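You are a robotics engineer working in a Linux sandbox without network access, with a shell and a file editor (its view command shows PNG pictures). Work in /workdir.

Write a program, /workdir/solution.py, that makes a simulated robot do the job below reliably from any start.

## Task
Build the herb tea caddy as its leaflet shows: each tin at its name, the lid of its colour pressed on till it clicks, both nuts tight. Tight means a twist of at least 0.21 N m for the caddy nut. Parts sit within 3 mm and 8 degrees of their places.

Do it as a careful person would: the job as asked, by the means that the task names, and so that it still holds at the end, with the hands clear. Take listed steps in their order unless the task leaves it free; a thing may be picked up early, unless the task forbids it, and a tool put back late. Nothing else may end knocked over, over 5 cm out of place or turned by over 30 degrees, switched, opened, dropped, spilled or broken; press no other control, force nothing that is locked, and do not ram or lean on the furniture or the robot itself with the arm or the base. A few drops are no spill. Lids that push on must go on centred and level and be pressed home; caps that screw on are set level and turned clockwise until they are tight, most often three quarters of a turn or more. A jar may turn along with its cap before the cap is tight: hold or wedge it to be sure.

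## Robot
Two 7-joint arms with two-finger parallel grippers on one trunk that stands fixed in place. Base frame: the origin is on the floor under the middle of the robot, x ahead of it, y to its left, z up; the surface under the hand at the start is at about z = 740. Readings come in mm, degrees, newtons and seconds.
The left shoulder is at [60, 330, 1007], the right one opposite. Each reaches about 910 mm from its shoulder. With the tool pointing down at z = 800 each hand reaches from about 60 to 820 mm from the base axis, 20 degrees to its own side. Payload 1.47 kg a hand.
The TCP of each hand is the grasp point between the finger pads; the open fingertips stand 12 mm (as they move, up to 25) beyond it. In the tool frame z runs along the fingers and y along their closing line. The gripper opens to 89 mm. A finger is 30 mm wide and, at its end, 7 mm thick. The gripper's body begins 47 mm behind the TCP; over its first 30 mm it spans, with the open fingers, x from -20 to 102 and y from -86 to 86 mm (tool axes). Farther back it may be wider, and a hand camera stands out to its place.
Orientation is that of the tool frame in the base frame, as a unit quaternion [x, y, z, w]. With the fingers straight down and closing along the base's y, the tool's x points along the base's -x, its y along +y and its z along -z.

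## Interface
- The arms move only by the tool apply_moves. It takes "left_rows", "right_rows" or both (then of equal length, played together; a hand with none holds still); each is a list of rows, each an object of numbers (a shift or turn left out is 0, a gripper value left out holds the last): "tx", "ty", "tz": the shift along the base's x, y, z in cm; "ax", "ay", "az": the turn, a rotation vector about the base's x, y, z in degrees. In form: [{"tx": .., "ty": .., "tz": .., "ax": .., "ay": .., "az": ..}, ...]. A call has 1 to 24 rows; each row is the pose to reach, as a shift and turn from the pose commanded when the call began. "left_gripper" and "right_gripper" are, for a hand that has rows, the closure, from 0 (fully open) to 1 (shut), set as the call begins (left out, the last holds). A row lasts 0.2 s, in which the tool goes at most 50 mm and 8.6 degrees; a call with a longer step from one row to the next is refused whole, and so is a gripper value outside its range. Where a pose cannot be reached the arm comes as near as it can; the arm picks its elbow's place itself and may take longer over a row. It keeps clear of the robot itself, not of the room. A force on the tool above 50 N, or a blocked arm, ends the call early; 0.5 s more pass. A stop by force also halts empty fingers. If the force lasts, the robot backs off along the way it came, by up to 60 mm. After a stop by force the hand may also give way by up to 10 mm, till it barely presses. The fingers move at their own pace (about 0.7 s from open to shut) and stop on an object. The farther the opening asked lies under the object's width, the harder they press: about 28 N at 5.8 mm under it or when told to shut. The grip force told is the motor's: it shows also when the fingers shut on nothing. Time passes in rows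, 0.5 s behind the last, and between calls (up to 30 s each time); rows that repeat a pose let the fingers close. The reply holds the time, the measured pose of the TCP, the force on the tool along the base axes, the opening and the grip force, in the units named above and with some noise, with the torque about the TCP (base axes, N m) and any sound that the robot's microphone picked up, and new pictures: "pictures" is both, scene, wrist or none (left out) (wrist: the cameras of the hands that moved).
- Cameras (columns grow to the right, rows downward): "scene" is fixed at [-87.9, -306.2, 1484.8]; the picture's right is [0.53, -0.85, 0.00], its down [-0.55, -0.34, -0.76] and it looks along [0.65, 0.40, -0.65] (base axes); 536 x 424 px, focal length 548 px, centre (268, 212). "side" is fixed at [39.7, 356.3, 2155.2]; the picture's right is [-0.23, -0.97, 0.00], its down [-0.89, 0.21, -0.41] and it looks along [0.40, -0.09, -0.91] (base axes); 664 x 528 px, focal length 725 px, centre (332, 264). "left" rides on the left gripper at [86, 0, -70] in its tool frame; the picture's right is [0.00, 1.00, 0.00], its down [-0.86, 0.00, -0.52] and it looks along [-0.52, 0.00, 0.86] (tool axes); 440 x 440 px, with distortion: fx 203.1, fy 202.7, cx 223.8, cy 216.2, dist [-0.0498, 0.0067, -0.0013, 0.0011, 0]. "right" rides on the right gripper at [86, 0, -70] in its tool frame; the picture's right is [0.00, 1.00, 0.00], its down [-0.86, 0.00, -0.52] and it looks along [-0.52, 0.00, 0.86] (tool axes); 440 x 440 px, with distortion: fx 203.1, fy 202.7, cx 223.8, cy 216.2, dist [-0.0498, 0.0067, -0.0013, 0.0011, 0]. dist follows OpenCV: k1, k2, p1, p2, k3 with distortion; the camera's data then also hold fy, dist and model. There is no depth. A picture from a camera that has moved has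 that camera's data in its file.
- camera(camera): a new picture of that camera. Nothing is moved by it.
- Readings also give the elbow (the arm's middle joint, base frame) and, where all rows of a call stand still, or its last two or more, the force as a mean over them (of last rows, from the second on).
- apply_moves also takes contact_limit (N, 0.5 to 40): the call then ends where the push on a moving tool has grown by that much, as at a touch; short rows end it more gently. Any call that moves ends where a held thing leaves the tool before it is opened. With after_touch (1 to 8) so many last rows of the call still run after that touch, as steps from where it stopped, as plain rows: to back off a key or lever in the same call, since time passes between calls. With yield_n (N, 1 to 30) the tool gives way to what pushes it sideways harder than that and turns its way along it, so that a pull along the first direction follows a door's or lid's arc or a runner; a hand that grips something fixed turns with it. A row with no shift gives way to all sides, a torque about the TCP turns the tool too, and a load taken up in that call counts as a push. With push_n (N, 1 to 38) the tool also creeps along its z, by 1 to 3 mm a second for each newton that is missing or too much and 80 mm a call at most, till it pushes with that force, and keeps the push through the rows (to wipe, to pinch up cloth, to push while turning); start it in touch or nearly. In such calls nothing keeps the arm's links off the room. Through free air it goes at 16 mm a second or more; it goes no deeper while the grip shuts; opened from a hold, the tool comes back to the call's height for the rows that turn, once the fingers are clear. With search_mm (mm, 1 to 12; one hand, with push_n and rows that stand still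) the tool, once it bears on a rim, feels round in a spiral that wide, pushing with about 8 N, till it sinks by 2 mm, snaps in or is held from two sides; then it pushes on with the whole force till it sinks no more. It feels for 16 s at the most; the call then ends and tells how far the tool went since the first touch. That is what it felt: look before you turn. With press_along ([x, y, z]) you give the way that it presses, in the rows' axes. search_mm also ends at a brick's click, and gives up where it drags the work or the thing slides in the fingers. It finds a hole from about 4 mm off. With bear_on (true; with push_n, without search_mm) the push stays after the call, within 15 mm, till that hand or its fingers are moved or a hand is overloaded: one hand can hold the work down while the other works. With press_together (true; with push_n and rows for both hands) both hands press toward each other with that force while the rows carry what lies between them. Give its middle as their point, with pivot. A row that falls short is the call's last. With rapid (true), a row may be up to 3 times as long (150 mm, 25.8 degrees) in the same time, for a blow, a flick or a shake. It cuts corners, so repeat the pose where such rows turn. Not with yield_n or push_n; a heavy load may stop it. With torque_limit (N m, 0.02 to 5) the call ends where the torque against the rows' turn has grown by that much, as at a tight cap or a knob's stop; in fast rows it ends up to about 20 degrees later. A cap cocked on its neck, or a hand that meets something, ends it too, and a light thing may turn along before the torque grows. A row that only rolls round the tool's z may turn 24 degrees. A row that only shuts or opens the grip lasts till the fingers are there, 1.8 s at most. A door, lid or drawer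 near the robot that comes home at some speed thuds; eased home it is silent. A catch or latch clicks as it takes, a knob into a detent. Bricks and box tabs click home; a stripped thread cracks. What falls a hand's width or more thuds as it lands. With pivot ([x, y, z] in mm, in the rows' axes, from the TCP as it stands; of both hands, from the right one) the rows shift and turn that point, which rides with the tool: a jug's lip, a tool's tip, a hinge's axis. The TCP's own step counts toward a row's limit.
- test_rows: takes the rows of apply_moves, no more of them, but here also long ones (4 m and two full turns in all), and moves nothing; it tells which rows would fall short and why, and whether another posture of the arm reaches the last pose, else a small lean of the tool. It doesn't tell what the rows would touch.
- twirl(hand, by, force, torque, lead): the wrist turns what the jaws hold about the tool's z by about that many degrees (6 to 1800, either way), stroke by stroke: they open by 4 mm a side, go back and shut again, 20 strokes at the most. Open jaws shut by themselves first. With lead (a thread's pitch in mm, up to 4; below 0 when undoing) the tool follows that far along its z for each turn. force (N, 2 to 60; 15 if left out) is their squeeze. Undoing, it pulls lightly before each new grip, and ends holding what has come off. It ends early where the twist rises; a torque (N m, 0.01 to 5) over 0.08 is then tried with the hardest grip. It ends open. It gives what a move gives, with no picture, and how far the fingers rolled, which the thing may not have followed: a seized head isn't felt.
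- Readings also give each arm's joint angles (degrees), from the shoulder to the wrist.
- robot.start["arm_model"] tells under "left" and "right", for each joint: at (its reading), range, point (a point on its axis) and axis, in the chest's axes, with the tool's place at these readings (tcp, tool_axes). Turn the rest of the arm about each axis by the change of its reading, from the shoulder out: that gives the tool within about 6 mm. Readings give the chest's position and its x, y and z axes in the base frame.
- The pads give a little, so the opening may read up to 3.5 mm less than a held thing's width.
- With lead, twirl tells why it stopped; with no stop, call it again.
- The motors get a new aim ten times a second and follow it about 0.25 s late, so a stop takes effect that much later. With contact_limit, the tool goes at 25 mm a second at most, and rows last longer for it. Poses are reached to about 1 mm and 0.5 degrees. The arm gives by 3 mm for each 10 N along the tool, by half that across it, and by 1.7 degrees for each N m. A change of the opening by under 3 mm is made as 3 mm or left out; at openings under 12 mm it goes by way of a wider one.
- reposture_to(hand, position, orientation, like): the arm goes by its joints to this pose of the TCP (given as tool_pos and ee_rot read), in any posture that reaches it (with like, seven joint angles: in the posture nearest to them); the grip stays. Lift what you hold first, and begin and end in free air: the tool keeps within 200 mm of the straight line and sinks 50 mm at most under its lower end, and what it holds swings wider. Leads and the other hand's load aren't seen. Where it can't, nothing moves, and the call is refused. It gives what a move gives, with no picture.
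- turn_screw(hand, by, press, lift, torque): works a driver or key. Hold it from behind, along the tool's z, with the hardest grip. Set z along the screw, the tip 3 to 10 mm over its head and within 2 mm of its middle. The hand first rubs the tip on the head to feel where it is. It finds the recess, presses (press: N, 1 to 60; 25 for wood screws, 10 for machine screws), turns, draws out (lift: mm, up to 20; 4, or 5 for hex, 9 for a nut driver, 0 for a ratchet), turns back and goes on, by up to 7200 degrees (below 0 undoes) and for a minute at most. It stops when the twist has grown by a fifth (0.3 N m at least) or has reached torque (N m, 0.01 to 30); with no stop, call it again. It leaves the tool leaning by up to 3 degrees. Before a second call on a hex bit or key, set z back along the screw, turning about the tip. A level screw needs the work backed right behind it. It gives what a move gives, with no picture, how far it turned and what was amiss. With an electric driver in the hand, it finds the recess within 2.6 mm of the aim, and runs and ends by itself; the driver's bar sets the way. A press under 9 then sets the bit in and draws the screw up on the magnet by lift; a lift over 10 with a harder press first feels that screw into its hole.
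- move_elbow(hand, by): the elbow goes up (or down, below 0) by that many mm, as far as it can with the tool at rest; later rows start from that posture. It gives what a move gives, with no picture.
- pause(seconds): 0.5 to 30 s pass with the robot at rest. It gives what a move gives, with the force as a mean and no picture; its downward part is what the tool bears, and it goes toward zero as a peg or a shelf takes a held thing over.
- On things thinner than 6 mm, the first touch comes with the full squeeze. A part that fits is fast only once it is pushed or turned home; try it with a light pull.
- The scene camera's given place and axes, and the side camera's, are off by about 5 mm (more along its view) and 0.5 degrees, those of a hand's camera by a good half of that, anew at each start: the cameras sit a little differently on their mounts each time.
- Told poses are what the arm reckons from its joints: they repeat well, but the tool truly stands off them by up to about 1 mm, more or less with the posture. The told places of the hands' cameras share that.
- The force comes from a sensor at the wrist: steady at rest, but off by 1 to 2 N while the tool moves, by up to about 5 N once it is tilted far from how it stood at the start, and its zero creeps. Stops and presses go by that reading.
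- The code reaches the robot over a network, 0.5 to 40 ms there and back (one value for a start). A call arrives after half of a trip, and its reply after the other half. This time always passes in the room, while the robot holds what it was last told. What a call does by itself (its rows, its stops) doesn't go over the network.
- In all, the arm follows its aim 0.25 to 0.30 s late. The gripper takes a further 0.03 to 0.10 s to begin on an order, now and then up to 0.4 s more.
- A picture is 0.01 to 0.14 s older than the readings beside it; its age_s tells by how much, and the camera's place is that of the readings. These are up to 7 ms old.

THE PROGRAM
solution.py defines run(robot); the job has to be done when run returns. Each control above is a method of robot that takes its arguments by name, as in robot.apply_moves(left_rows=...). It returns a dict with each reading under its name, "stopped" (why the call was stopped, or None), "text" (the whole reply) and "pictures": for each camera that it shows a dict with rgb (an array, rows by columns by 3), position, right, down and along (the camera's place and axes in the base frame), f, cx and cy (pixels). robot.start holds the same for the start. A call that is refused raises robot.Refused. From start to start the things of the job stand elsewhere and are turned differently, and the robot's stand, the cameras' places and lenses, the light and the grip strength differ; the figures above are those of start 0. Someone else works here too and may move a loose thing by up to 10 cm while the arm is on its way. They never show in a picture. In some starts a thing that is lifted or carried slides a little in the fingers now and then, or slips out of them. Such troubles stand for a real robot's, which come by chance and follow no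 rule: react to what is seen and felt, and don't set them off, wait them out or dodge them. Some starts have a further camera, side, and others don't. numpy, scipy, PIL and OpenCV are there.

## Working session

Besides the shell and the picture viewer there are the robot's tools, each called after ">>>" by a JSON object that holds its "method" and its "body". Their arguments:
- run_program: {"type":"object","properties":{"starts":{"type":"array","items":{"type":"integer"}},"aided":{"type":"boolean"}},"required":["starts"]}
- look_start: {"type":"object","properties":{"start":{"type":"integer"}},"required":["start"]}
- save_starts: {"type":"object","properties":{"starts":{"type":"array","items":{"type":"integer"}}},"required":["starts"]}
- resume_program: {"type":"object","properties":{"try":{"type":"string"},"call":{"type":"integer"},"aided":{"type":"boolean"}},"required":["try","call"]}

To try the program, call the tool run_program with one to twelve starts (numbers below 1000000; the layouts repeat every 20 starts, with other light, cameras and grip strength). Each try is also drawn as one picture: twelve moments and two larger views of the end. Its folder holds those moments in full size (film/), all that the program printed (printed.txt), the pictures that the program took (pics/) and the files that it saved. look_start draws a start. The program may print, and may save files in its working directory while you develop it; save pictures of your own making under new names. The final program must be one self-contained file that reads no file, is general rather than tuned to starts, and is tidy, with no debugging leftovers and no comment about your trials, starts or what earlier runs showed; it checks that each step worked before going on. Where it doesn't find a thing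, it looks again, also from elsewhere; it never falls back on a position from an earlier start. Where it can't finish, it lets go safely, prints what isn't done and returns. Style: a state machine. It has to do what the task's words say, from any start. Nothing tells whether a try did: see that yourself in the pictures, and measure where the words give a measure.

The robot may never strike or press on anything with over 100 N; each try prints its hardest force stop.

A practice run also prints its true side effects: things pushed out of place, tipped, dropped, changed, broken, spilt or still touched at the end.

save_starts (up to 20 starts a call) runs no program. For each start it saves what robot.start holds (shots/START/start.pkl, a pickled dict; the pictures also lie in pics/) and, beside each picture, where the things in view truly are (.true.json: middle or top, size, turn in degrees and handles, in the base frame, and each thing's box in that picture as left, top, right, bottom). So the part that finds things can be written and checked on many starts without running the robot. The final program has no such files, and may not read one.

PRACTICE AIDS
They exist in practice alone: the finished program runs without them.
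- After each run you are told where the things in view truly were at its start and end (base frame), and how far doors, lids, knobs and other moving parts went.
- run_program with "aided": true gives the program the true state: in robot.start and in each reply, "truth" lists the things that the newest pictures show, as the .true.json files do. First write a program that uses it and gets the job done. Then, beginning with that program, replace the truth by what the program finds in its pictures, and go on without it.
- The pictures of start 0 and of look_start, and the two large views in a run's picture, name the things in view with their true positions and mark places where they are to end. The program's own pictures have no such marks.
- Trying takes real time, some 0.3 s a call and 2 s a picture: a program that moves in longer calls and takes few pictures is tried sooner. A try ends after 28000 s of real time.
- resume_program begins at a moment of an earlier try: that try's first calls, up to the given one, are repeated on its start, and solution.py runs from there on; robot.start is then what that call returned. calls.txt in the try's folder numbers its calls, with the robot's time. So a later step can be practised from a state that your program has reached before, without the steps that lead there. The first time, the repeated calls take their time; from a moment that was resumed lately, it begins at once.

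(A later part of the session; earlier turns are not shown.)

```bash
cd /workdir && sed -n 1,330p src/p6_job.py
```

```text
# ---------------------------------------------------------------- the job

# Where the cameras stand for a look over the table, as the left arm takes them; mirrored for the right.
LOOKOUTS = {"left": ((500, 570, 1080), (660, 580, 1110), (540, 420, 1100), (640, 280, 1130),
                     (480, 230, 1080), (560, 80, 1110)),
            "right": ((470, -10, 1080), (660, -30, 1130), (560, -140, 1080), (680, -230, 1110),
                      (470, -280, 1080))}
MOST_TROUBLES = 8
HARDEST_PRESS = 45.0
TIGHT = 0.3
MOST_STROKES = 60


def axis_offset(yielded, middle):
    """Where a nut's axis lies from the tool's middle pose, given how the hand has yielded after a stroke."""
    before, after = (middle.turned(spin(s * STROKE)).x[:2] for s in (1, -1))
    offset = np.linalg.solve(np.eye(2) - np.outer(after, before), yielded[:2])
    return np.append(offset, 0) / max(1.0, norm(offset) / 2)


class Job:
    """The state machine. Each state does one step, checks it and returns the next state."""

    def __init__(self, robot):
        self.link = Link(robot)
        self.left, self.right = Arm(self.link, "left"), Arm(self.link, "right")
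        self.scene = Scene()
        self.planner = Planner(self.scene, self.left, self.right)
        self.arm, self.part, self.plan = self.left, self.scene.parts[0], None
        self.turn, self.middle = 0, None
        self.surveyed = self.inspected = self.lost = False
        self.last_seen = None
        self.visits = collections.Counter()

    def run(self, state):
        while state:
            self.visits[self.part, state.__name__] += 1
            try:
                if state == self.pick and self.visits[self.part, "pick"] > MOST_TROUBLES + 3:
                    raise Trouble("it has been taken up too often")
                state = state()
            except Trouble as trouble:
                print(f"{self.part.name}: {trouble}")
                self.part.troubles += 1
                self.lost = isinstance(trouble, Lost)
                if self.part.troubles > MOST_TROUBLES + 2:
                    break
                state = self.recover if self.part.troubles <= MOST_TROUBLES else self.give_up
        missing = [part.name for part in self.scene.parts if not part.done]
        print("Not done: " + ", ".join(missing) if missing else "The caddy is built.")

    # ------------------------------------------------------------ moves and looks that states share

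    @property
    def other(self):
        return self.right if self.arm is self.left else self.left

    def go(self, goal, gap=None):
        """Go to the goal by a clear way."""
        arm = self.arm
        arm.play(self.scene.route(arm, goal, max(arm.gap, gap or 0)), gap, free=True)
        if arm.pose.apart(goal) > 3:
            arm.move(goal)

    def park(self):
        self.go(self.arm.posed(np.array([300.0, 520.0 * self.arm.side, 1060.0]), -UP, 180))

    def travel(self, goal, gap=None):
        """Go to the goal in a posture that is fit for work there."""
        if self.arm.cramped:
            self.park()
            self.arm.unfold()
        self.go(goal, gap)

    def use(self, arm):
        """Go on with this arm. The other one is parked, unless it holds out a part."""
        if arm is not self.arm:
            other = self.arm
            if not other.held:
                self.scene.hands = [hand(arm.pose, arm.gap)] if arm.held else []
                self.park()
            self.scene.hands = [hand(other.pose, other.gap)] if other.held else []
            self.arm = arm

    def look_at(self, point, height, twist, back=0):
        """A view from about that height, with the tool pointing at the point or standing so far back from it."""
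        arm = self.arm
        for lean in range(0, 41, 8):
            way = arm.leaning(point, lean)
            tool = arm.posed(point - way * height, way, twist) @ Pose((back, 0, 0))
            if arm.slack(tool) > 0:
                break
        self.travel(arm.drawn_in(tool), None if arm.held else FULL_GAP)
        return arm.look()

    def look_over_table(self, shift=(0, 0, 0)):
        views = {}
        for arm in (self.right, self.left):
            self.use(arm)
            self.park()
            for lens in np.add(LOOKOUTS[arm.name], shift):
                tool = arm.posed(lens, arm.leaning(lens, 31), 180)
                self.go(arm.drawn_in(tool.shifted(-tool.R @ arm.camera.mount.p)), FULL_GAP)
                views.setdefault(arm, []).append(arm.look())
            if not self.surveyed:
                arm.camera.take_balance([view.rgb for view in views[arm]])
        return views[self.right] + views[self.left]

    def follow_box(self, view):
        """Keep track of the box. Tells whether it was still about where it had been."""
        scene = self.scene
        if scene.track_box([view]):
            return True
        print("The box is not where it was.")
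        centre = scene.box.pose.p
        seats = [part for part in scene.parts if part.seat]
        for height in (230, 300):
            views = [self.look_at(centre, height, twist) for twist in (80, 180, 280)]
            for part in seats:
                part.pose = None
            found = scene.find(scene.box, views, (centre[:2] - 300, centre[:2] + 300))
            scene.carry_along()
            if found and scene.track_box(views):
                return False
        raise Trouble("the box is not to be seen")

    def off_centre(self, part):
        """Whether it is worth while to slide this tin or lid toward the middle of its cell."""
        return norm((part.seat.p - part.place.p) * LEVEL) > 1.9 and self.visits[part, "centre"] < 3

    def goal(self):
        """The tool's pose with the held part in its place."""
        target = self.plan.spot or self.scene.target(self.part).turned(spin(self.turn))
        return target @ self.arm.hold.inverse()

    def sight(self, view):
        """Correct the loose part's pose by a new view. Tells whether it shows there."""
        part, scene = self.part, self.scene
        if self.other.held:
            return scene.refit(part, [view], HELD_OUT)
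        if len(part.views) > 2:
            may_lean = part.disturbed or part.handling in (TIN, LID) and part.tilt < 45
            scene.refit(part, part.views + [view], LOOSE if may_lean else RESTING)
        scene.settle(part)
        before = part.pose
        if not scene.refit(part, [view], SLIDING, [before.shifted(spin(a)[:, 0] * 7) for a in range(0, 360, 60)]):
            return False
        part.views = part.views + [view] if part.views and norm(part.pose.p - before.p) < 3 else []
        return True

    def let_go(self, gap, back):
        arm = self.arm
        arm.held = None
        arm.grip(gap)
        arm.withdraw(-arm.pose.z, back)

    def back_off(self):
        """Open the fingers if they press, and draw the hand up clear of all things."""
        arm = self.arm
        if arm.reading("finger_force") > 12:
            arm.grip(min(FULL_GAP, arm.gap + 8))
        back = APPROACH if self.scene.hands else max(0, TABLE + 120 - hand(arm.pose, arm.gap).bottom)
        arm.move(arm.drawn_in(arm.aim.shifted(-arm.pose.z * back)))

    def take_seat(self):
        part = self.part
        seat = self.scene.box.pose.inverse() @ part.pose
        part.seat = Pose(seat.p, spin(heading(seat.x))).at_height(part.place.p[2])
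        self.scene.carry_along()

    def fingertips_over(self, top):
        """Bring the shut fingers over this point. Gives the tool's pose with their tips on it."""
        arm = self.arm
        tool = Pose(top + UP * tip_length(0), downward(heading(-arm.pose.x)))
        arm.move(tool.shifted(UP * 25), 0)
        arm.grip(0)
        return tool

    def straddle(self):
        """Bring the open fingers round a round part that sits in the box. Gives the tool's pose."""
        arm, part = self.arm, self.part
        grip = top_grip(part, 0)
        turn = self.planner.setting(arm, part, grip.inverse(), part.pose)[1]
        if turn is None:
            raise Trouble("there is no room for the fingers")
        self.travel((part.pose.turned(spin(turn)) @ grip).shifted(UP * 40), part.shape.width + part.handling.release)
        if not self.follow_box(arm.look()):
            raise Trouble("the box has been moved")
        tool = part.pose.turned(spin(turn)) @ grip
        arm.move(tool.shifted(UP * 30))
        if arm.feel(tool, 4, 4):
            raise Trouble("the fingers met something on the way down")
        return tool

    def feel_round(self, goal):
        """Bear down on the edge that has caught the part, and go round in a spiral. Tells whether it sank."""
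        arm, (reach, turn, push) = self.arm, self.part.handling.wiggle
        sunk = arm.pose.p[2] - 2.5
        arm.bear_down([goal] * 2, push)
        if self.part.handling is NUT:
            if arm.pose.p[2] > sunk:
                arm.bear_down([arm.aim] * 2, 8, search_mm=reach)
            return arm.pose.p[2] < sunk
        for steps in np.arange(1, 43).reshape(-1, 7):
            if arm.pose.p[2] > sunk:
                arm.bear_down([goal.turned(spin(turn * (k / 42) ** 0.5 * math.sin(0.6 * k)))
                               .shifted(spin(52 * k)[:, 0] * reach * (k / 42) ** 0.7) for k in steps], push)
        return arm.pose.p[2] < sunk

    # ------------------------------------------------------------ states

    def survey(self):
        """Find all things, and find out how the cameras sit on the hands."""
        scene = self.scene
        views = self.look_over_table((0, 15 * self.part.troubles, 10 * self.part.troubles))
        if not scene.find(scene.box, views):
            raise Trouble("the box is not to be seen")
        scene.find(scene.leaflet, views, BACK_AREA)
        close = [self.look_at(scene.box.pose.p, 125, twist) for twist in (180, 290, 60)]
        own = [view for view in views if view.camera is self.left.camera] + close
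        for reaches in ((8, 6, 4, 3), FINE, FINE):
            fit([scene.box], own, [], STANDING, reaches, camera=self.left.camera)
        lids = [lid for lid in scene.of_kind(LID) if scene.find(lid, views)]
        for reaches in (COARSE, FINE):
            fit([scene.box] + lids, views + close, [], LOOSE, reaches, camera=self.right.camera)
        fit([scene.box], own, [], STANDING)
        scene.find(scene.leaflet, views, BACK_AREA)
        for lid in lids:
            lid.pose = None
        for thing in scene.of_kind(LID) + scene.of_kind(TIN, HANDLE, LONG_DIVIDER, CROSS_DIVIDER, NUT) + scene.mats:
            scene.find(thing, views + close)
        scene.stands = [Thing("stands", stands_shape(part.shape.solids[0].half[0]), part.pose)
                        for part in scene.of_kind(LONG_DIVIDER, CROSS_DIVIDER) if part.pose]
        self.surveyed = True
        return self.choose

    def choose(self):
        """Take up the leaflet's next part."""
        if not self.scene.next_part:
            return self.finish
        self.part = self.scene.next_part
        if not self.planner.box_in_reach(self.scene.box.pose):
            return self.fetch_box
        if self.part.handling is HANDLE and not self.inspected:
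            return self.inspect
        if self.part.handling is NUT and self.part.seat:
            return self.regain
        return self.locate if self.part.pose else self.search

    def fetch_box(self):
        """Slide the box within reach by its nearer lug."""
        self.use(self.left)
        scene, arm = self.scene, self.arm
        grips = [Pose((s * 121, 0, tip_length(35) - 12), downward(yaw)) for s in SIGNS for yaw in (0, 180)]
        goal = self.planner.box_shift()
        grip = min(grips, key=lambda g: strain(arm, scene.box.pose @ g) + strain(arm, goal @ g))
        self.travel((scene.box.pose @ grip).shifted(UP * APPROACH), 60)
        if self.follow_box(arm.look()):
            tool = scene.box.pose @ grip
            if arm.feel(tool, 4, 4):
                raise Trouble("the fingers met something at the box")
            arm.grip(0)
            if abs(arm.gap - 35) > 5:
                raise Trouble("the fingers missed the box")
            arm.feel(goal @ grip, 25, 4)
            scene.box.pose = scene.box.pose.turned(spin(heading(arm.pose.x) - heading(tool.x)), tool.p)
            scene.box.pose = scene.box.pose.shifted((arm.pose.p - tool.p) * LEVEL)
            scene.carry_along()
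            arm.grip(60)
            arm.withdraw(UP, APPROACH)
            self.follow_box(self.look_at(scene.box.pose.p, 125, arm.twist(arm.pose)))
        if not self.planner.box_in_reach(scene.box.pose):
            raise Trouble("the box is still out of reach")
        return self.choose

    def search(self):
        """Look for the part round where it last was, then all over the table."""
        scene, part = self.scene, self.part
        if part.pose:
            self.last_seen = part.middle
        part.pose, part.seat, views = None, None, []
        if self.last_seen is not None:
            centre = self.last_seen * LEVEL + UP * (TABLE + 20)
            self.use(min((self.left, self.right), key=lambda arm: norm(centre - arm.shoulder)))
            views = [self.look_at(centre, 200, twist, 50) for twist in (70, 180, 290)]
            scene.track_box(views)
            if scene.find(part, views, (centre[:2] - 230, centre[:2] + 230), part.disturbed, LIKELY):
                return self.locate
        self.last_seen = None
        views += self.look_over_table((0, -20 * part.troubles, 10 * part.troubles))
        if scene.find(part, views, AREA, part.disturbed):
            return self.locate
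        raise Trouble("it is not to be seen")

    def locate(self):
        """Look at the part from close by and settle how to take it."""
        part = self.part
        for _ in range(3):
            plan = self.planner.plan(part)
            if not plan:
                return self.make_room
            self.plan = plan
            self.use(plan.arm)
            before, doubtful = part.pose, part.disturbed or part.tilt > 45
            tool = before @ plan.grip
            if part.tilt > 4 and len(part.views) > 2:
                twist = 180 + wrap(self.arm.twist(tool) - 90, 200)
                part.views = part.views + [self.look_at(part.middle, 120, twist)]
            self.travel(tool.shifted(-tool.z * APPROACH), plan.gap)
            view = self.arm.look()
            if not self.sight(view):
                raise Lost("it is not where it was")
            if doubtful and not self.other.held and (part.shape.round or part.tilt > 45):
                self.scene.try_flipped(part, part.views[-2:] or [view])
            if part.pose.apart(before) < 5 and self.arm.reaches(part.pose @ plan.grip):
                return self.pick
        raise Lost("it does not show clearly")

    def make_room(self):
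        """Turn to the nearest loose part that stands in the way of the fingers."""
        part = self.part
        if self.visits[part, "make_room"] <= 4 and not (self.left.held or self.right.held):
            loose = [other for other in self.scene.parts if other.pose and not other.seat and other is not part]
            for other in sorted(loose, key=lambda other: part.clearance(other, 25.0)):
                if part.clearance(other, 25.0) < 25 and self.planner.plan(other):
                    self.part = other
                    return self.locate
        raise Lost("there is no way to take it")
```

```bash
cd /workdir && sed -n 330,630p src/p6_job.py; cat dev/shim.py; cat build.py
```

```text
        raise Lost("there is no way to take it")

    def pick(self):
        """Go down round the part, look once more, shut the fingers and lift."""
        arm, part, plan = self.arm, self.part, self.plan
        tool = part.pose @ plan.grip
        way = [tool.shifted(-tool.z * back) for back in (APPROACH, 55, 40, 40)]
        arm.play(arm.path(arm.aim, way[0]) + way[1:], free=True)
        if arm.feel(tool, 4, 4) and arm.feel(tool, 4) and norm(arm.pose.p - tool.p) > 2:
            part.shunned.append(tool)
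            raise Trouble("the fingers met something on the way down")
        if not self.sight(arm.look()):
            raise Lost("it is not between the fingers")
        tool = part.pose @ plan.grip
        if norm(tool.p - arm.pose.p) > 1.5:
            arm.feel(Pose(tool.p, arm.aim.R), 4)
        hold = arm.pose.inverse() @ part.pose
        askew = min(0.4, abs(hold.z[1]), norm(hold.z[::2]))
        arm.grip(0)
        if not -3 < arm.gap - plan.grip.width < 3 + askew * part.handling.depth:
            part.shunned.append(tool)
            raise Lost(f"the fingers shut to {arm.gap:.0f} mm")
        arm.held, arm.hold, arm.width = part, centred(part, hold), plan.grip.width
        part.seat, part.views = None, []
        if self.other.held:
            return self.take_over
        arm.withdraw(UP, APPROACH)
        return self.carry

    def carry(self):
        """Settle where the held part goes next."""
        if self.arm.hold.z[2] > -0.5:
            return self.hold_out
        due = self.arm is self.left and self.part is self.scene.next_part
        return self.aim if self.plan.spot or due else self.set_aside

    def hold_out(self):
        """Measure how the part sits in the fingers, and hold its top toward the other hand."""
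        arm, part = self.arm, self.part
        view = arm.look()
        askew = [part.pose.turned(rot(view.tool.x * s * 12), part.middle) for s in SIGNS if not part.shape.round]
        self.scene.refit(part, [view], HELD_ASKEW if askew else part.handling.held, askew, view.tool.R, enough=1.0)
        arm.hold = view.tool.inverse() @ part.pose
        self.travel(self.planner.meeting(arm, part))
        return self.locate

    def take_over(self):
        """Both hands hold the part. The one that brought it lets go."""
        taker, self.arm = self.arm, self.other
        self.let_go(self.arm.gap + 16, APPROACH)
        self.use(taker)
        return self.carry

    def aim(self):
        """Hold the part over its place and measure how it sits in the fingers."""
        arm, part, scene = self.arm, self.part, self.scene
        hover = UP * (APPROACH if self.plan.spot else part.handling.hover)
        for _ in range(4):
            if not self.plan.spot:
                self.turn = self.planner.setting(arm, part, arm.hold, scene.target(part))[1]
                if self.turn is None:
                    return self.set_aside
            goal = self.goal()
            self.travel(goal.shifted(hover))
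            view = arm.look()
            slid = [part.pose.shifted(-UP * d) for d in (3, 6, 9) if part.shape.round]
            scene.refit(part, [view], part.handling.held, slid, view.tool.R, enough=1.0)
            arm.hold = view.tool.inverse() @ part.pose
            if not self.plan.spot:
                if not self.follow_box(view):
                    continue
                if part.tin and scene.refit(part.tin, [view], SLIDING):
                    part.tin.seat = scene.box.pose.inverse() @ part.tin.pose
            if self.goal().apart(goal) < 5:
                return self.set_down if self.plan.spot else self.insert
        raise Trouble("it does not come to rest over its place")

    def set_aside(self):
        """Choose a spot for a part that cannot be put in as it is held."""
        self.plan.spot = self.planner.spot(self.arm, self.part, self.arm.hold)[1]
        if not self.plan.spot:
            raise Trouble("there is no room to set it down")
        return self.aim

    def set_down(self):
        """Set the part on its spot and let go."""
        arm, part, goal = self.arm, self.part, self.goal()
        arm.move(goal.shifted(UP * 25))
        for _ in range(3):
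            if not arm.feel(goal.shifted(-UP * 12), 3) or arm.pose.p[2] < goal.p[2] + 5:
                break
        else:
            part.shunned.append(self.plan.spot)
            raise Trouble("something is in the way on the spot")
        self.let_go(self.plan.gap, APPROACH)
        part.pose = self.plan.spot
        if not self.sight(arm.look()):
            raise Lost("it does not stand where it was set down")
        return self.choose

    def insert(self):
        """Lower the part into its place, feeling round where it bears on an edge."""
        arm, way, goal = self.arm, self.part.handling, self.goal()
        arm.play([goal.shifted(UP * (way.hover - down)) for down in (0, 6, 12, 12)], free=True)
        for _ in range(5):
            arm.feel(goal.shifted(-UP * 4), way.touch, 2.0)
            if arm.pose.p[2] < goal.p[2] + way.short:
                return self.start_nut if way is NUT else self.release
            if not self.feel_round(goal):
                break
            goal = arm.pose.at_height(goal.p[2])
        raise Trouble("it does not go in")

    def release(self):
        """Let go of the part in its place."""
        part = self.part
        self.take_seat()
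        divider = part.handling in (LONG_DIVIDER, CROSS_DIVIDER)
        self.let_go(part.shape.width + part.handling.release, 35 if divider else APPROACH)
        return self.tamp if divider else self.verify

    def tamp(self):
        """Push the divider down till it is flush with the rim."""
        arm, part = self.arm, self.part
        tool = self.fingertips_over(part.pose.p)
        for limit in (4, 8, 15):
            arm.feel(tool.shifted(-UP * 8), limit)
            proud = arm.pose.p[2] - tool.p[2]
            if proud < 2:
                arm.withdraw(UP, APPROACH - 10)
                return self.verify
        part.pose = part.pose.shifted(UP * proud)
        raise Trouble("it does not go down")

    def verify(self):
        """See that the part sits in its place."""
        scene, part = self.scene, self.part
        self.arm.grip(FULL_GAP)
        views = [self.arm.look()]
        if not (self.follow_box(views[0]) and scene.refit(part, views, SEATED)):
            views = [self.look_at(part.pose.p, 100, twist) for twist in (100, 260)]
            if not (self.follow_box(views[-1]) and scene.refit(part, views, SEATED)):
                raise Trouble("it does not show in its place")
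        part.seat, part.views = scene.box.pose.inverse() @ part.pose, []
        if norm((part.seat.p - part.place.p) * LEVEL) > (5.5 if part.handling in (TIN, LID) else 2.5):
            raise Trouble("it sits off its place")
        if part.tin:
            part.tin.seat = part.seat.at_height(part.tin.seat.p[2])
            return self.press
        if part.handling is TIN and self.off_centre(part):
            return self.centre
        part.done = True
        return self.choose

    def centre(self):
        """Take a tin that stands off the middle of its cell by its top or its lid, and slide it there."""
        arm, part = self.arm, self.part
        tool = self.straddle()
        arm.grip(0)
        arm.feel(tool.shifted((self.scene.box.pose.out(part.place.p) - part.pose.p) * LEVEL), 3, 1.0)
        for moved in filter(None, (part, part.tin)):
            moved.seat = moved.place.at_height(moved.seat.p[2])
        self.scene.carry_along()
        self.let_go(part.shape.width + part.handling.release, APPROACH)
        return self.inspect if part.tin else self.verify

    def press(self):
        """Press the lid home with the shut fingertips."""
        arm, lid = self.arm, self.part
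        tool = self.fingertips_over(self.scene.target(lid).p)
        arm.feel(tool.shifted(-UP * 6), 4)
        if abs(arm.pose.p[2] - tool.p[2]) > 3:
            raise Trouble("it does not lie level on its tin")
        snapped = False
        while not snapped and arm.load[2] < HARDEST_PRESS - 2 and arm.pose.p[2] > tool.p[2] - 5:
            arm.play([arm.aim.shifted(-UP * min(2.5, (HARDEST_PRESS - arm.load[2]) / 4))] * 2)
            snapped = "snap" in self.link.reply["text"]
        arm.move(tool.shifted(UP * 40))
        if not snapped:
            raise Trouble("it does not click")
        lid.seat = lid.seat.at_height(lid.place.p[2] + LID_HOME - LID_SET)
        lid.done = True
        return self.choose

    def inspect(self):
        """Before the handle covers them, see that all tins stand in the middle of their cells."""
        self.use(self.left)
        scene = self.scene
        views = [self.look_at(scene.box.pose.p, 150, twist) for twist in (100, 260)]
        if not self.follow_box(views[-1]):
            return self.choose
        scene.track_box(views)
        for lid in scene.of_kind(LID):
            if scene.refit(lid, views, SEATED):
                lid.seat = scene.box.pose.inverse() @ lid.pose
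        for self.part in filter(self.off_centre, scene.of_kind(LID)):
            return self.centre
        self.inspected = True
        return self.choose

    def start_nut(self):
        """Catch the thread by a first turn under a light push."""
        arm, nut = self.arm, self.part
        start = arm.aim
        tool = Pose(nut.pose.p, downward(heading(-start.x)))
        self.take_seat()
        arm.held = None
        arm.bear_down([start.turned(spin(a), tool.p) for a in np.linspace(0, -STROKE, 7)], 4)
        self.middle = tool.at_height((nut.pose @ top_grip(nut, 0)).p[2])
        return self.tighten

    def regain(self):
        """Go back to a nut that already sits on its stud."""
        self.use(self.left)
        self.middle = self.straddle()
        return self.tighten

    def tighten(self):
        """Screw the nut down in short strokes that keep the fingers clear of the handle.

        It is tight when it withstands the wrist, or has halted the hand several times early in a stroke.
        """
        arm, nut, halts = self.arm, self.part, 0

        def sweep(last, dip, gap, **options):
            first = wrap(heading(arm.aim.x) - heading(self.middle.x))
            turns = np.linspace(first, last, 1 + math.ceil(abs(last - first) / 19 + 0.01))
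            poses = [self.middle.turned(spin(a)).shifted(-UP * dip) for a in turns]
            return arm.play([arm.aim] + poses, gap, **options)

        for _ in range(MOST_STROKES):
            sweep(STROKE, 0, nut.shape.width + nut.handling.release, free=True)
            unloaded = arm.reading("wrist_torque")[2]
            stopped = sweep(-STROKE, 1.0, 0, torque_limit=TIGHT)
            if arm.gap < nut.shape.width - 3:
                nut.seat = None
                raise Trouble("it is not on its stud")
            if arm.gap > nut.shape.width + 3:
                raise Trouble("the fingers meet the handle")
            if stopped or arm.reading("wrist_torque")[2] - unloaded > 0.15:
                halts += wrap(heading(arm.pose.x) - heading(self.middle.x)) > 0
                sweep(STROKE / 2, 0, nut.shape.width + nut.handling.release, free=True)
                if halts > 2 or arm.wrench(TIGHT):
                    return self.release
            else:
                self.middle = self.middle.shifted(0.4 * axis_offset(arm.pose.p - arm.aim.p, self.middle))
        raise Trouble("it does not get tight")

    def recover(self):
        """Get the hands clear after a trouble and go back to a state that looks afresh."""
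        part = self.part
        if not self.surveyed:
            return self.survey
        for arm in (self.left, self.right):
            if arm.held and abs(arm.gap - arm.width) > 4:
                arm.held, self.lost = None, True
        if not self.arm.held:
            self.back_off()
            if self.scene.hands or self.other.held:
                self.use(self.other)
        arm = self.arm
        if arm.held:
            arm.move(arm.drawn_in(arm.aim.shifted(UP * max(0, TABLE + 90 - part.bottom))))
            self.plan.spot = None
            return self.carry if part.troubles % 2 or arm.hold.z[2] > -0.5 else self.set_aside
        if not (part.done or part.handling is NUT):
            part.seat = None
        return self.search if self.lost or not part.pose else self.choose

    def give_up(self):
        """Put down what a hand holds and leave."""
        if self.other.held:
            self.back_off()
            self.use(self.other)
        arm = self.arm
        if arm.held:
            places, yaws, rooms = self.planner.free_ground(arm.held)
            near = np.linalg.norm((places - arm.shoulder) * LEVEL, axis=1) < 660
            best = np.argmax(rooms - 1000 * ~near)
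            tool = arm.posed(arm.pose.p, -UP, 180)
            part = arm.held.at(tool @ arm.hold)
            tool = tool.shifted(places[best] - part.middle * LEVEL - UP * part.bottom)
            self.travel(tool.shifted(UP * APPROACH))
            arm.feel(tool.shifted(-UP * 15), 4)
        self.let_go(min(FULL_GAP, arm.gap + 12), APPROACH)
        return self.finish

    def finish(self):
        self.park()


def run(robot):
    job = Job(robot)
    job.run(job.survey)


# ================= development shim =================
import pickle, time, traceback
np.set_printoptions(suppress=True, precision=1, linewidth=200)
DEV = dict(calls=0, pics=0, log=[], job=None, t0=time.process_time())
def ps(P, tool=False):
    return '[%.1f %.1f %.1f|%.1f/%.1f]' % (*P.p, heading(P.x), 180 - angle(P.z, UP) if tool else angle(P.z, UP))
_ask = Link.ask
def ask(self, control, **a):
    DEV['calls'] += 1
    r = _ask(self, control, **a)
    if control == 'camera':
        DEV['pics'] += 1; DEV['truth'] = r.get('truth')
        if DEV['pics'] == 1: print('TRUTH', str(DEV['truth'])[:300], list(r))
        return r
    if 'left_tool_pos' in r:
        n = a.get('hand') or ('left' if 'left_rows' in a else 'right')
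        extra = [l for l in r['text'].split('\n') if not l.startswith(('clock', 'left_', 'right_', 'chest', 'left j', 'right j'))]
        extra = '|'.join(extra).replace("the force on the tool changed by as much as was asked; the commanded pose now lies on the row's line, as far along as the tool got", 'TOUCH')
        P = Pose(r[n + '_tool_pos'], Rotation.from_quat(r[n + '_ee_rot']).as_matrix())
        J = np.array(r[n + '_joint angles']); DEV['J'] = np.maximum(DEV.get('J', 0), np.abs(J))
        if np.abs(J[[0, 2, 4, 6]]).max() > 160 or control == 'reposture_to': extra += ' J%s' % J.round()
        opts = {k: (round(v, 2) if isinstance(v, float) else v) for k, v in a.items() if not k.endswith('_rows') and k != 'press_along'}
        print('      #%d %s n%d %s -> %s F%s T%.2f g%.1f/%.0f %s' % (DEV['calls'], n[0], len(a.get(n + '_rows', ())), opts or '', ps(P, True), r[n + '_force'], r[n + '_wrist_torque'][2], r[n + '_finger_gap'], r[n + '_finger_force'], extra[:260]))
    return r
Link.ask = ask
_look = Arm.look
def look(self):
    v = _look(self); v.index = DEV['pics']; v.gap = self.gap
    DEV['log'].append(dict(kind='view', index=v.index, call=DEV['calls'], arm=self.name, tool=(v.tool.p, v.tool.R), gap=self.gap, truth=DEV['truth'], held=self.held and (self.held.name, self.hold.p, self.hold.R), state=DEV.get('states', [0])[-1], rgb=cv2.imencode('.png', v.rgb)[1]))
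    return v
Arm.look = look
def snap(tag):
    j = DEV['job']; sc = j.scene
    T = [(t.name, t.pose.p, t.pose.R) for t in (sc.box, sc.leaflet, *sc.parts, *sc.mats) if t.pose]
    cams = {a.name: dict(mount=(a.camera.mount.p, a.camera.mount.R), focal=a.camera.focal, centre=a.camera.centre, dist=a.camera.dist, balance=a.camera.balance) for a in (j.left, j.right)}
    DEV['log'].append(dict(kind='snap', tag=tag, pics=DEV['pics'], call=DEV['calls'], things=T, cams=cams, part=j.part.name))
_refit = Scene.refit
def refit(self, thing, views, slack, starts=(), axes=np.eye(3), enough=SURE):
    before = thing.pose
    DEV['log'].append(dict(kind='refit', name=thing.name, before=(before.p, before.R), views=[v.index for v in views], slack=slack, axes=axes))
    ok = _refit(self, thing, views, slack, starts, axes, enough)
    e, c = evidence(thing, views[-1:], self.others(thing))
    print('    refit %s v%d(%d) %s e%.2f c%.2f d%s r%s -> %s' % (thing.name, views[-1].index, len(views), 'ok' if ok else 'FAIL', e, c, (thing.pose.p - before.p) @ axes, rotvec(thing.pose.R @ before.R.T) @ axes, ps(thing.pose)))
    snap('refit ' + thing.name)
    return oracle(thing, before, ok, views[-1], self.others(thing))
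NAMES = {'herb caddy box': 'box', 'chamomile tin': 'yellow tin', 'mint tin': 'green tin', 'horchata tin': 'pink tin', 'aniseed tin': 'blue tin', 'guayusa tin': 'purple tin', 'verbena tin': 'orange tin', 'caddy handle': 'handle'}
def entries(t):
    if isinstance(t, dict):
        return [t] if 'centre' in t else [e for v in t.values() for e in entries(v)]
    return [e for v in t for e in entries(v)] if isinstance(t, (list, tuple)) else []
def oracle(thing, before, ok, view, others):
    n = thing.name.replace('first ', '').replace('second ', '')
    E = [e for e in entries(DEV.get('truth')) if NAMES.get(e['name'], e['name'].replace('tin lid', 'lid')) == n]
    if not E: return ok
    q = min(E, key=lambda e: norm(e['centre'] - thing.middle)); c = np.array(q['centre'], float)
    if n == 'box':
        DEV['bias'] = (thing.pose.p - c - UP * 15) if ok and norm(thing.pose.p - c - UP * 15) < 4 else DEV.get('bias', 0)
        print('        true box d%s yaw%.1f' % (thing.pose.p - c - UP * 15, wrap(heading(thing.pose.x) - q['yaw'], 180))); return ok
    d = thing.middle - c; dt = thing.tilt - q['tilt']
    dy = 0 if thing.shape.round else wrap(heading(thing.pose.x) - q['yaw'], 180)
    bad = not ok or norm(d * LEVEL) > 3.2 or abs(d[2]) > 3 or abs(dt) > 4
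    print('        true %s d%s tilt%.0f(%d) yaw%.1f %s' % (n, d, dt, q['tilt'], dy, 'MISS' if bad else ''))
    if not (ORACLE and bad) or q['tilt'] > 40 or norm(thing.at(before).middle - c) > 15: return ok
    DEV.setdefault('miss', []).append('%s/%s' % (n, DEV['states'][-1][0]))
    flat = swing(before.z, UP) @ before.R; flat = flat if thing.shape.round else spin(-wrap(heading(flat[:, 0]) - q['yaw'], 180)) @ flat
    held = DEV['job'].arm.held is thing
    axes = [view.tool.y * s for s in SIGNS] if held else [spin(a)[:, 0] for a in range(0, 360, 15)]
    P = [Pose(c + R[:, 2] * thing.shape.height / 2, R) for R in (rot(a * q['tilt']) @ flat for a in axes)]
    thing.pose = max(P, key=lambda p: merit(thing.at(p), [view], others))
    return True
_grip = Arm.grip
def grip(self, gap):
    state = DEV.get('states', [[0]])[-1][0]
    if EXTRA and state in ('release', 'set_down') and gap > 0: self.look()
    _grip(self, gap)
    if EXTRA and state == 'pick' and gap == 0: self.look()
Arm.grip = grip
Scene.refit = refit
_find = Scene.find
def find(self, thing, views, *a):
    t = time.process_time(); ok = _find(self, thing, views, *a)
    print('    find %s %s' % (thing.name, 'e%.2f c%.2f ' % evidence(thing, views, self.others(thing)) + ps(thing.pose) if ok else 'NONE'), '%.0fs' % (time.process_time() - t))
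    return ok
Scene.find = find
_flip = Scene.try_flipped
def try_flipped(self, part, views):
    trial, others, before = part.at(part.flipped), self.others(part), part.pose
    fit([trial], views, others, RESTING, COARSE)
    a, b = evidence(part, views, others), evidence(trial, views, others); _flip(self, part, views)
    print('    flip? %s as is e%.2f c%.2f flipped e%.2f c%.2f %s' % (part.name, *a, *b, 'FLIPPED' if part.pose is not before else ''))
Scene.try_flipped = try_flipped
_plan = Planner.plan
def plan(self, part):
    t = time.process_time(); p = _plan(self, part)
    if not p: print('    plan %s NONE' % part.name); return p
    tool = part.pose @ p.grip
    print('    plan %s %s tool %s tw%.0f slack%.0f pitch%.0f gap%.0f spot %s %.1fs' % (part.name, p.arm.name, ps(tool, True), p.arm.twist(tool), p.arm.slack(tool), angle(p.grip.z, -UP), p.gap, p.spot and ps(p.spot), time.process_time() - t))
    return p
Planner.plan = plan
class Stop(BaseException): pass
def wrap_state(name):
    f = getattr(Job, name)
    def g(self):
        print('  %s: %s  (call %d, pic %d, clock %.0f, cpu %.0f)' % (name.upper(), self.part.name, DEV['calls'], DEV['pics'], self.link.reply['clock'], time.process_time() - DEV['t0']))
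        DEV.setdefault('states', []).append((name, self.part.name))
        if name == 'choose' and STOP_AFTER and (STOP_AFTER == 'survey' or any(p.done and p.name == STOP_AFTER for p in self.scene.parts)): raise Stop
        try:
            return f(self)
        except (ArithmeticError, AttributeError, TypeError, ValueError, LookupError) as e:
            print(traceback.format_exc()); DEV.setdefault('troubles', []).append(traceback.format_exc()[-200:]); raise Trouble('BUG')
        except Trouble as e:
            print('  !!TROUBLE', e); DEV.setdefault('troubles', []).append('%s/%s: %s' % (self.part.name, name, str(e)[:70])); raise
        finally:
            snap(name)
    g.__name__ = name
    setattr(Job, name, g)
if DROP:
    _carry = Job.carry
    def carry(self):
        part, arm = self.part, self.arm
        rng = DEV.setdefault('rng', np.random.default_rng(int(abs(self.scene.box.pose.p[1]) * 10 + self.scene.box.pose.p[0] * 1000)))
        if hasattr(part, 'dropped') or not any(w in part.name for w in DROP.split(',')): return _carry(self)
        part.dropped = True
        goal = self.plan.spot or self.scene.target(part)
        p = arm.aim.p + (goal.p - arm.aim.p) * LEVEL * rng.uniform(0, 0.5) + UP * 28
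        p[0] = max(p[0], 540)
        way = arm.leaning(p, 0) + spin(rng.uniform(0, 360))[:, 0] * math.tan(math.radians(rng.uniform(15, 50))) + 0.2 * arm.radial(p)
        try: arm.move(arm.drawn_in(arm.posed(p, unit(way), arm.twist(arm.aim))))
        except Trouble: pass
        print('   DROPPING', part.name, ps(part.pose)); DEV.setdefault('troubles', []).append('DROP')
        arm.held = None; arm.grip(FULL_GAP); arm.held = part
        raise Trouble('dropped')
    Job.carry = carry
if ORACLE or DROP:
    MOST_TROUBLES = 5
    _finish = Job.finish
    def finish(self):
        if self.part.done: return _finish(self)
        DEV.setdefault('skipped', []).append(self.part.name)
        for p in self.scene.parts:
            if p is self.part or p.tin is self.part: p.done, p.seat = True, None
        self.inspected = True
        return self.choose
    Job.finish = finish
for _n in STATES: wrap_state(_n)
_init = Job.__init__
def init(self, robot):
    _init(self, robot); DEV['job'] = self
    if ONLY:
        self.inspected = 'lid' not in ONLY
        for p in self.scene.parts: p.done = not any(w in p.name for w in ONLY.split(','))
Job.__init__ = init
_run = run
def run(robot):
    try:
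        _run(robot)
    except Stop:
        pass
    except Exception:
        print(traceback.format_exc()); DEV.setdefault('troubles', []).append(traceback.format_exc()[-400:])
    pickle.dump(DEV['log'], open('log.pkl', 'wb'))
    j = DEV['job']
    for a in (j.left, j.right):
        print('mount', a.name, a.camera.mount.p)
    print(' ' * 2600)
    print('J', DEV.get('J'), 'rss %d MB' % (__import__('resource').getrusage(0).ru_maxrss / 1024))
    print('SUMMARY calls %d pics %d clock %.0f cpu %.0f searches %d; skipped %s; miss %s; not done %s; troubles %s' % (DEV['calls'], DEV['pics'], j.link.reply['clock'], time.process_time() - DEV['t0'], sum(s[0] == 'search' for s in DEV['states']), DEV.get('skipped'), DEV.get('miss'), [p.name for p in j.scene.parts if not p.done][:3], DEV.get('troubles')))
import os,sys,glob,re
src=''.join(open(f).read() for f in sorted(glob.glob('/workdir/src/p[0-9]_*.py')))
if len(sys.argv)>1 and sys.argv[1]=='final':
    open('/workdir/solution.py','w').write(src)
else:
    states=re.findall(r'\n    def (\w+)\(self\):',src[src.index('-- states\n'):])
    stop=sys.argv[1] if len(sys.argv)>1 else None
    open('/workdir/solution.py','w').write(src+f'\nSTOP_AFTER={stop!r}\nSTATES={states!r}\nORACLE={int(os.environ.get("ORACLE",0))}\nEXTRA={int(os.environ.get("EXTRA",0))}\nDROP={os.environ.get("DROP","")!r}\nONLY={os.environ.get("ONLY","")!r}\n'+open('/workdir/dev/shim.py').read())
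compile(open('/workdir/solution.py').read(),'s','exec'); print(len(src.split('\n')),'lines')
```

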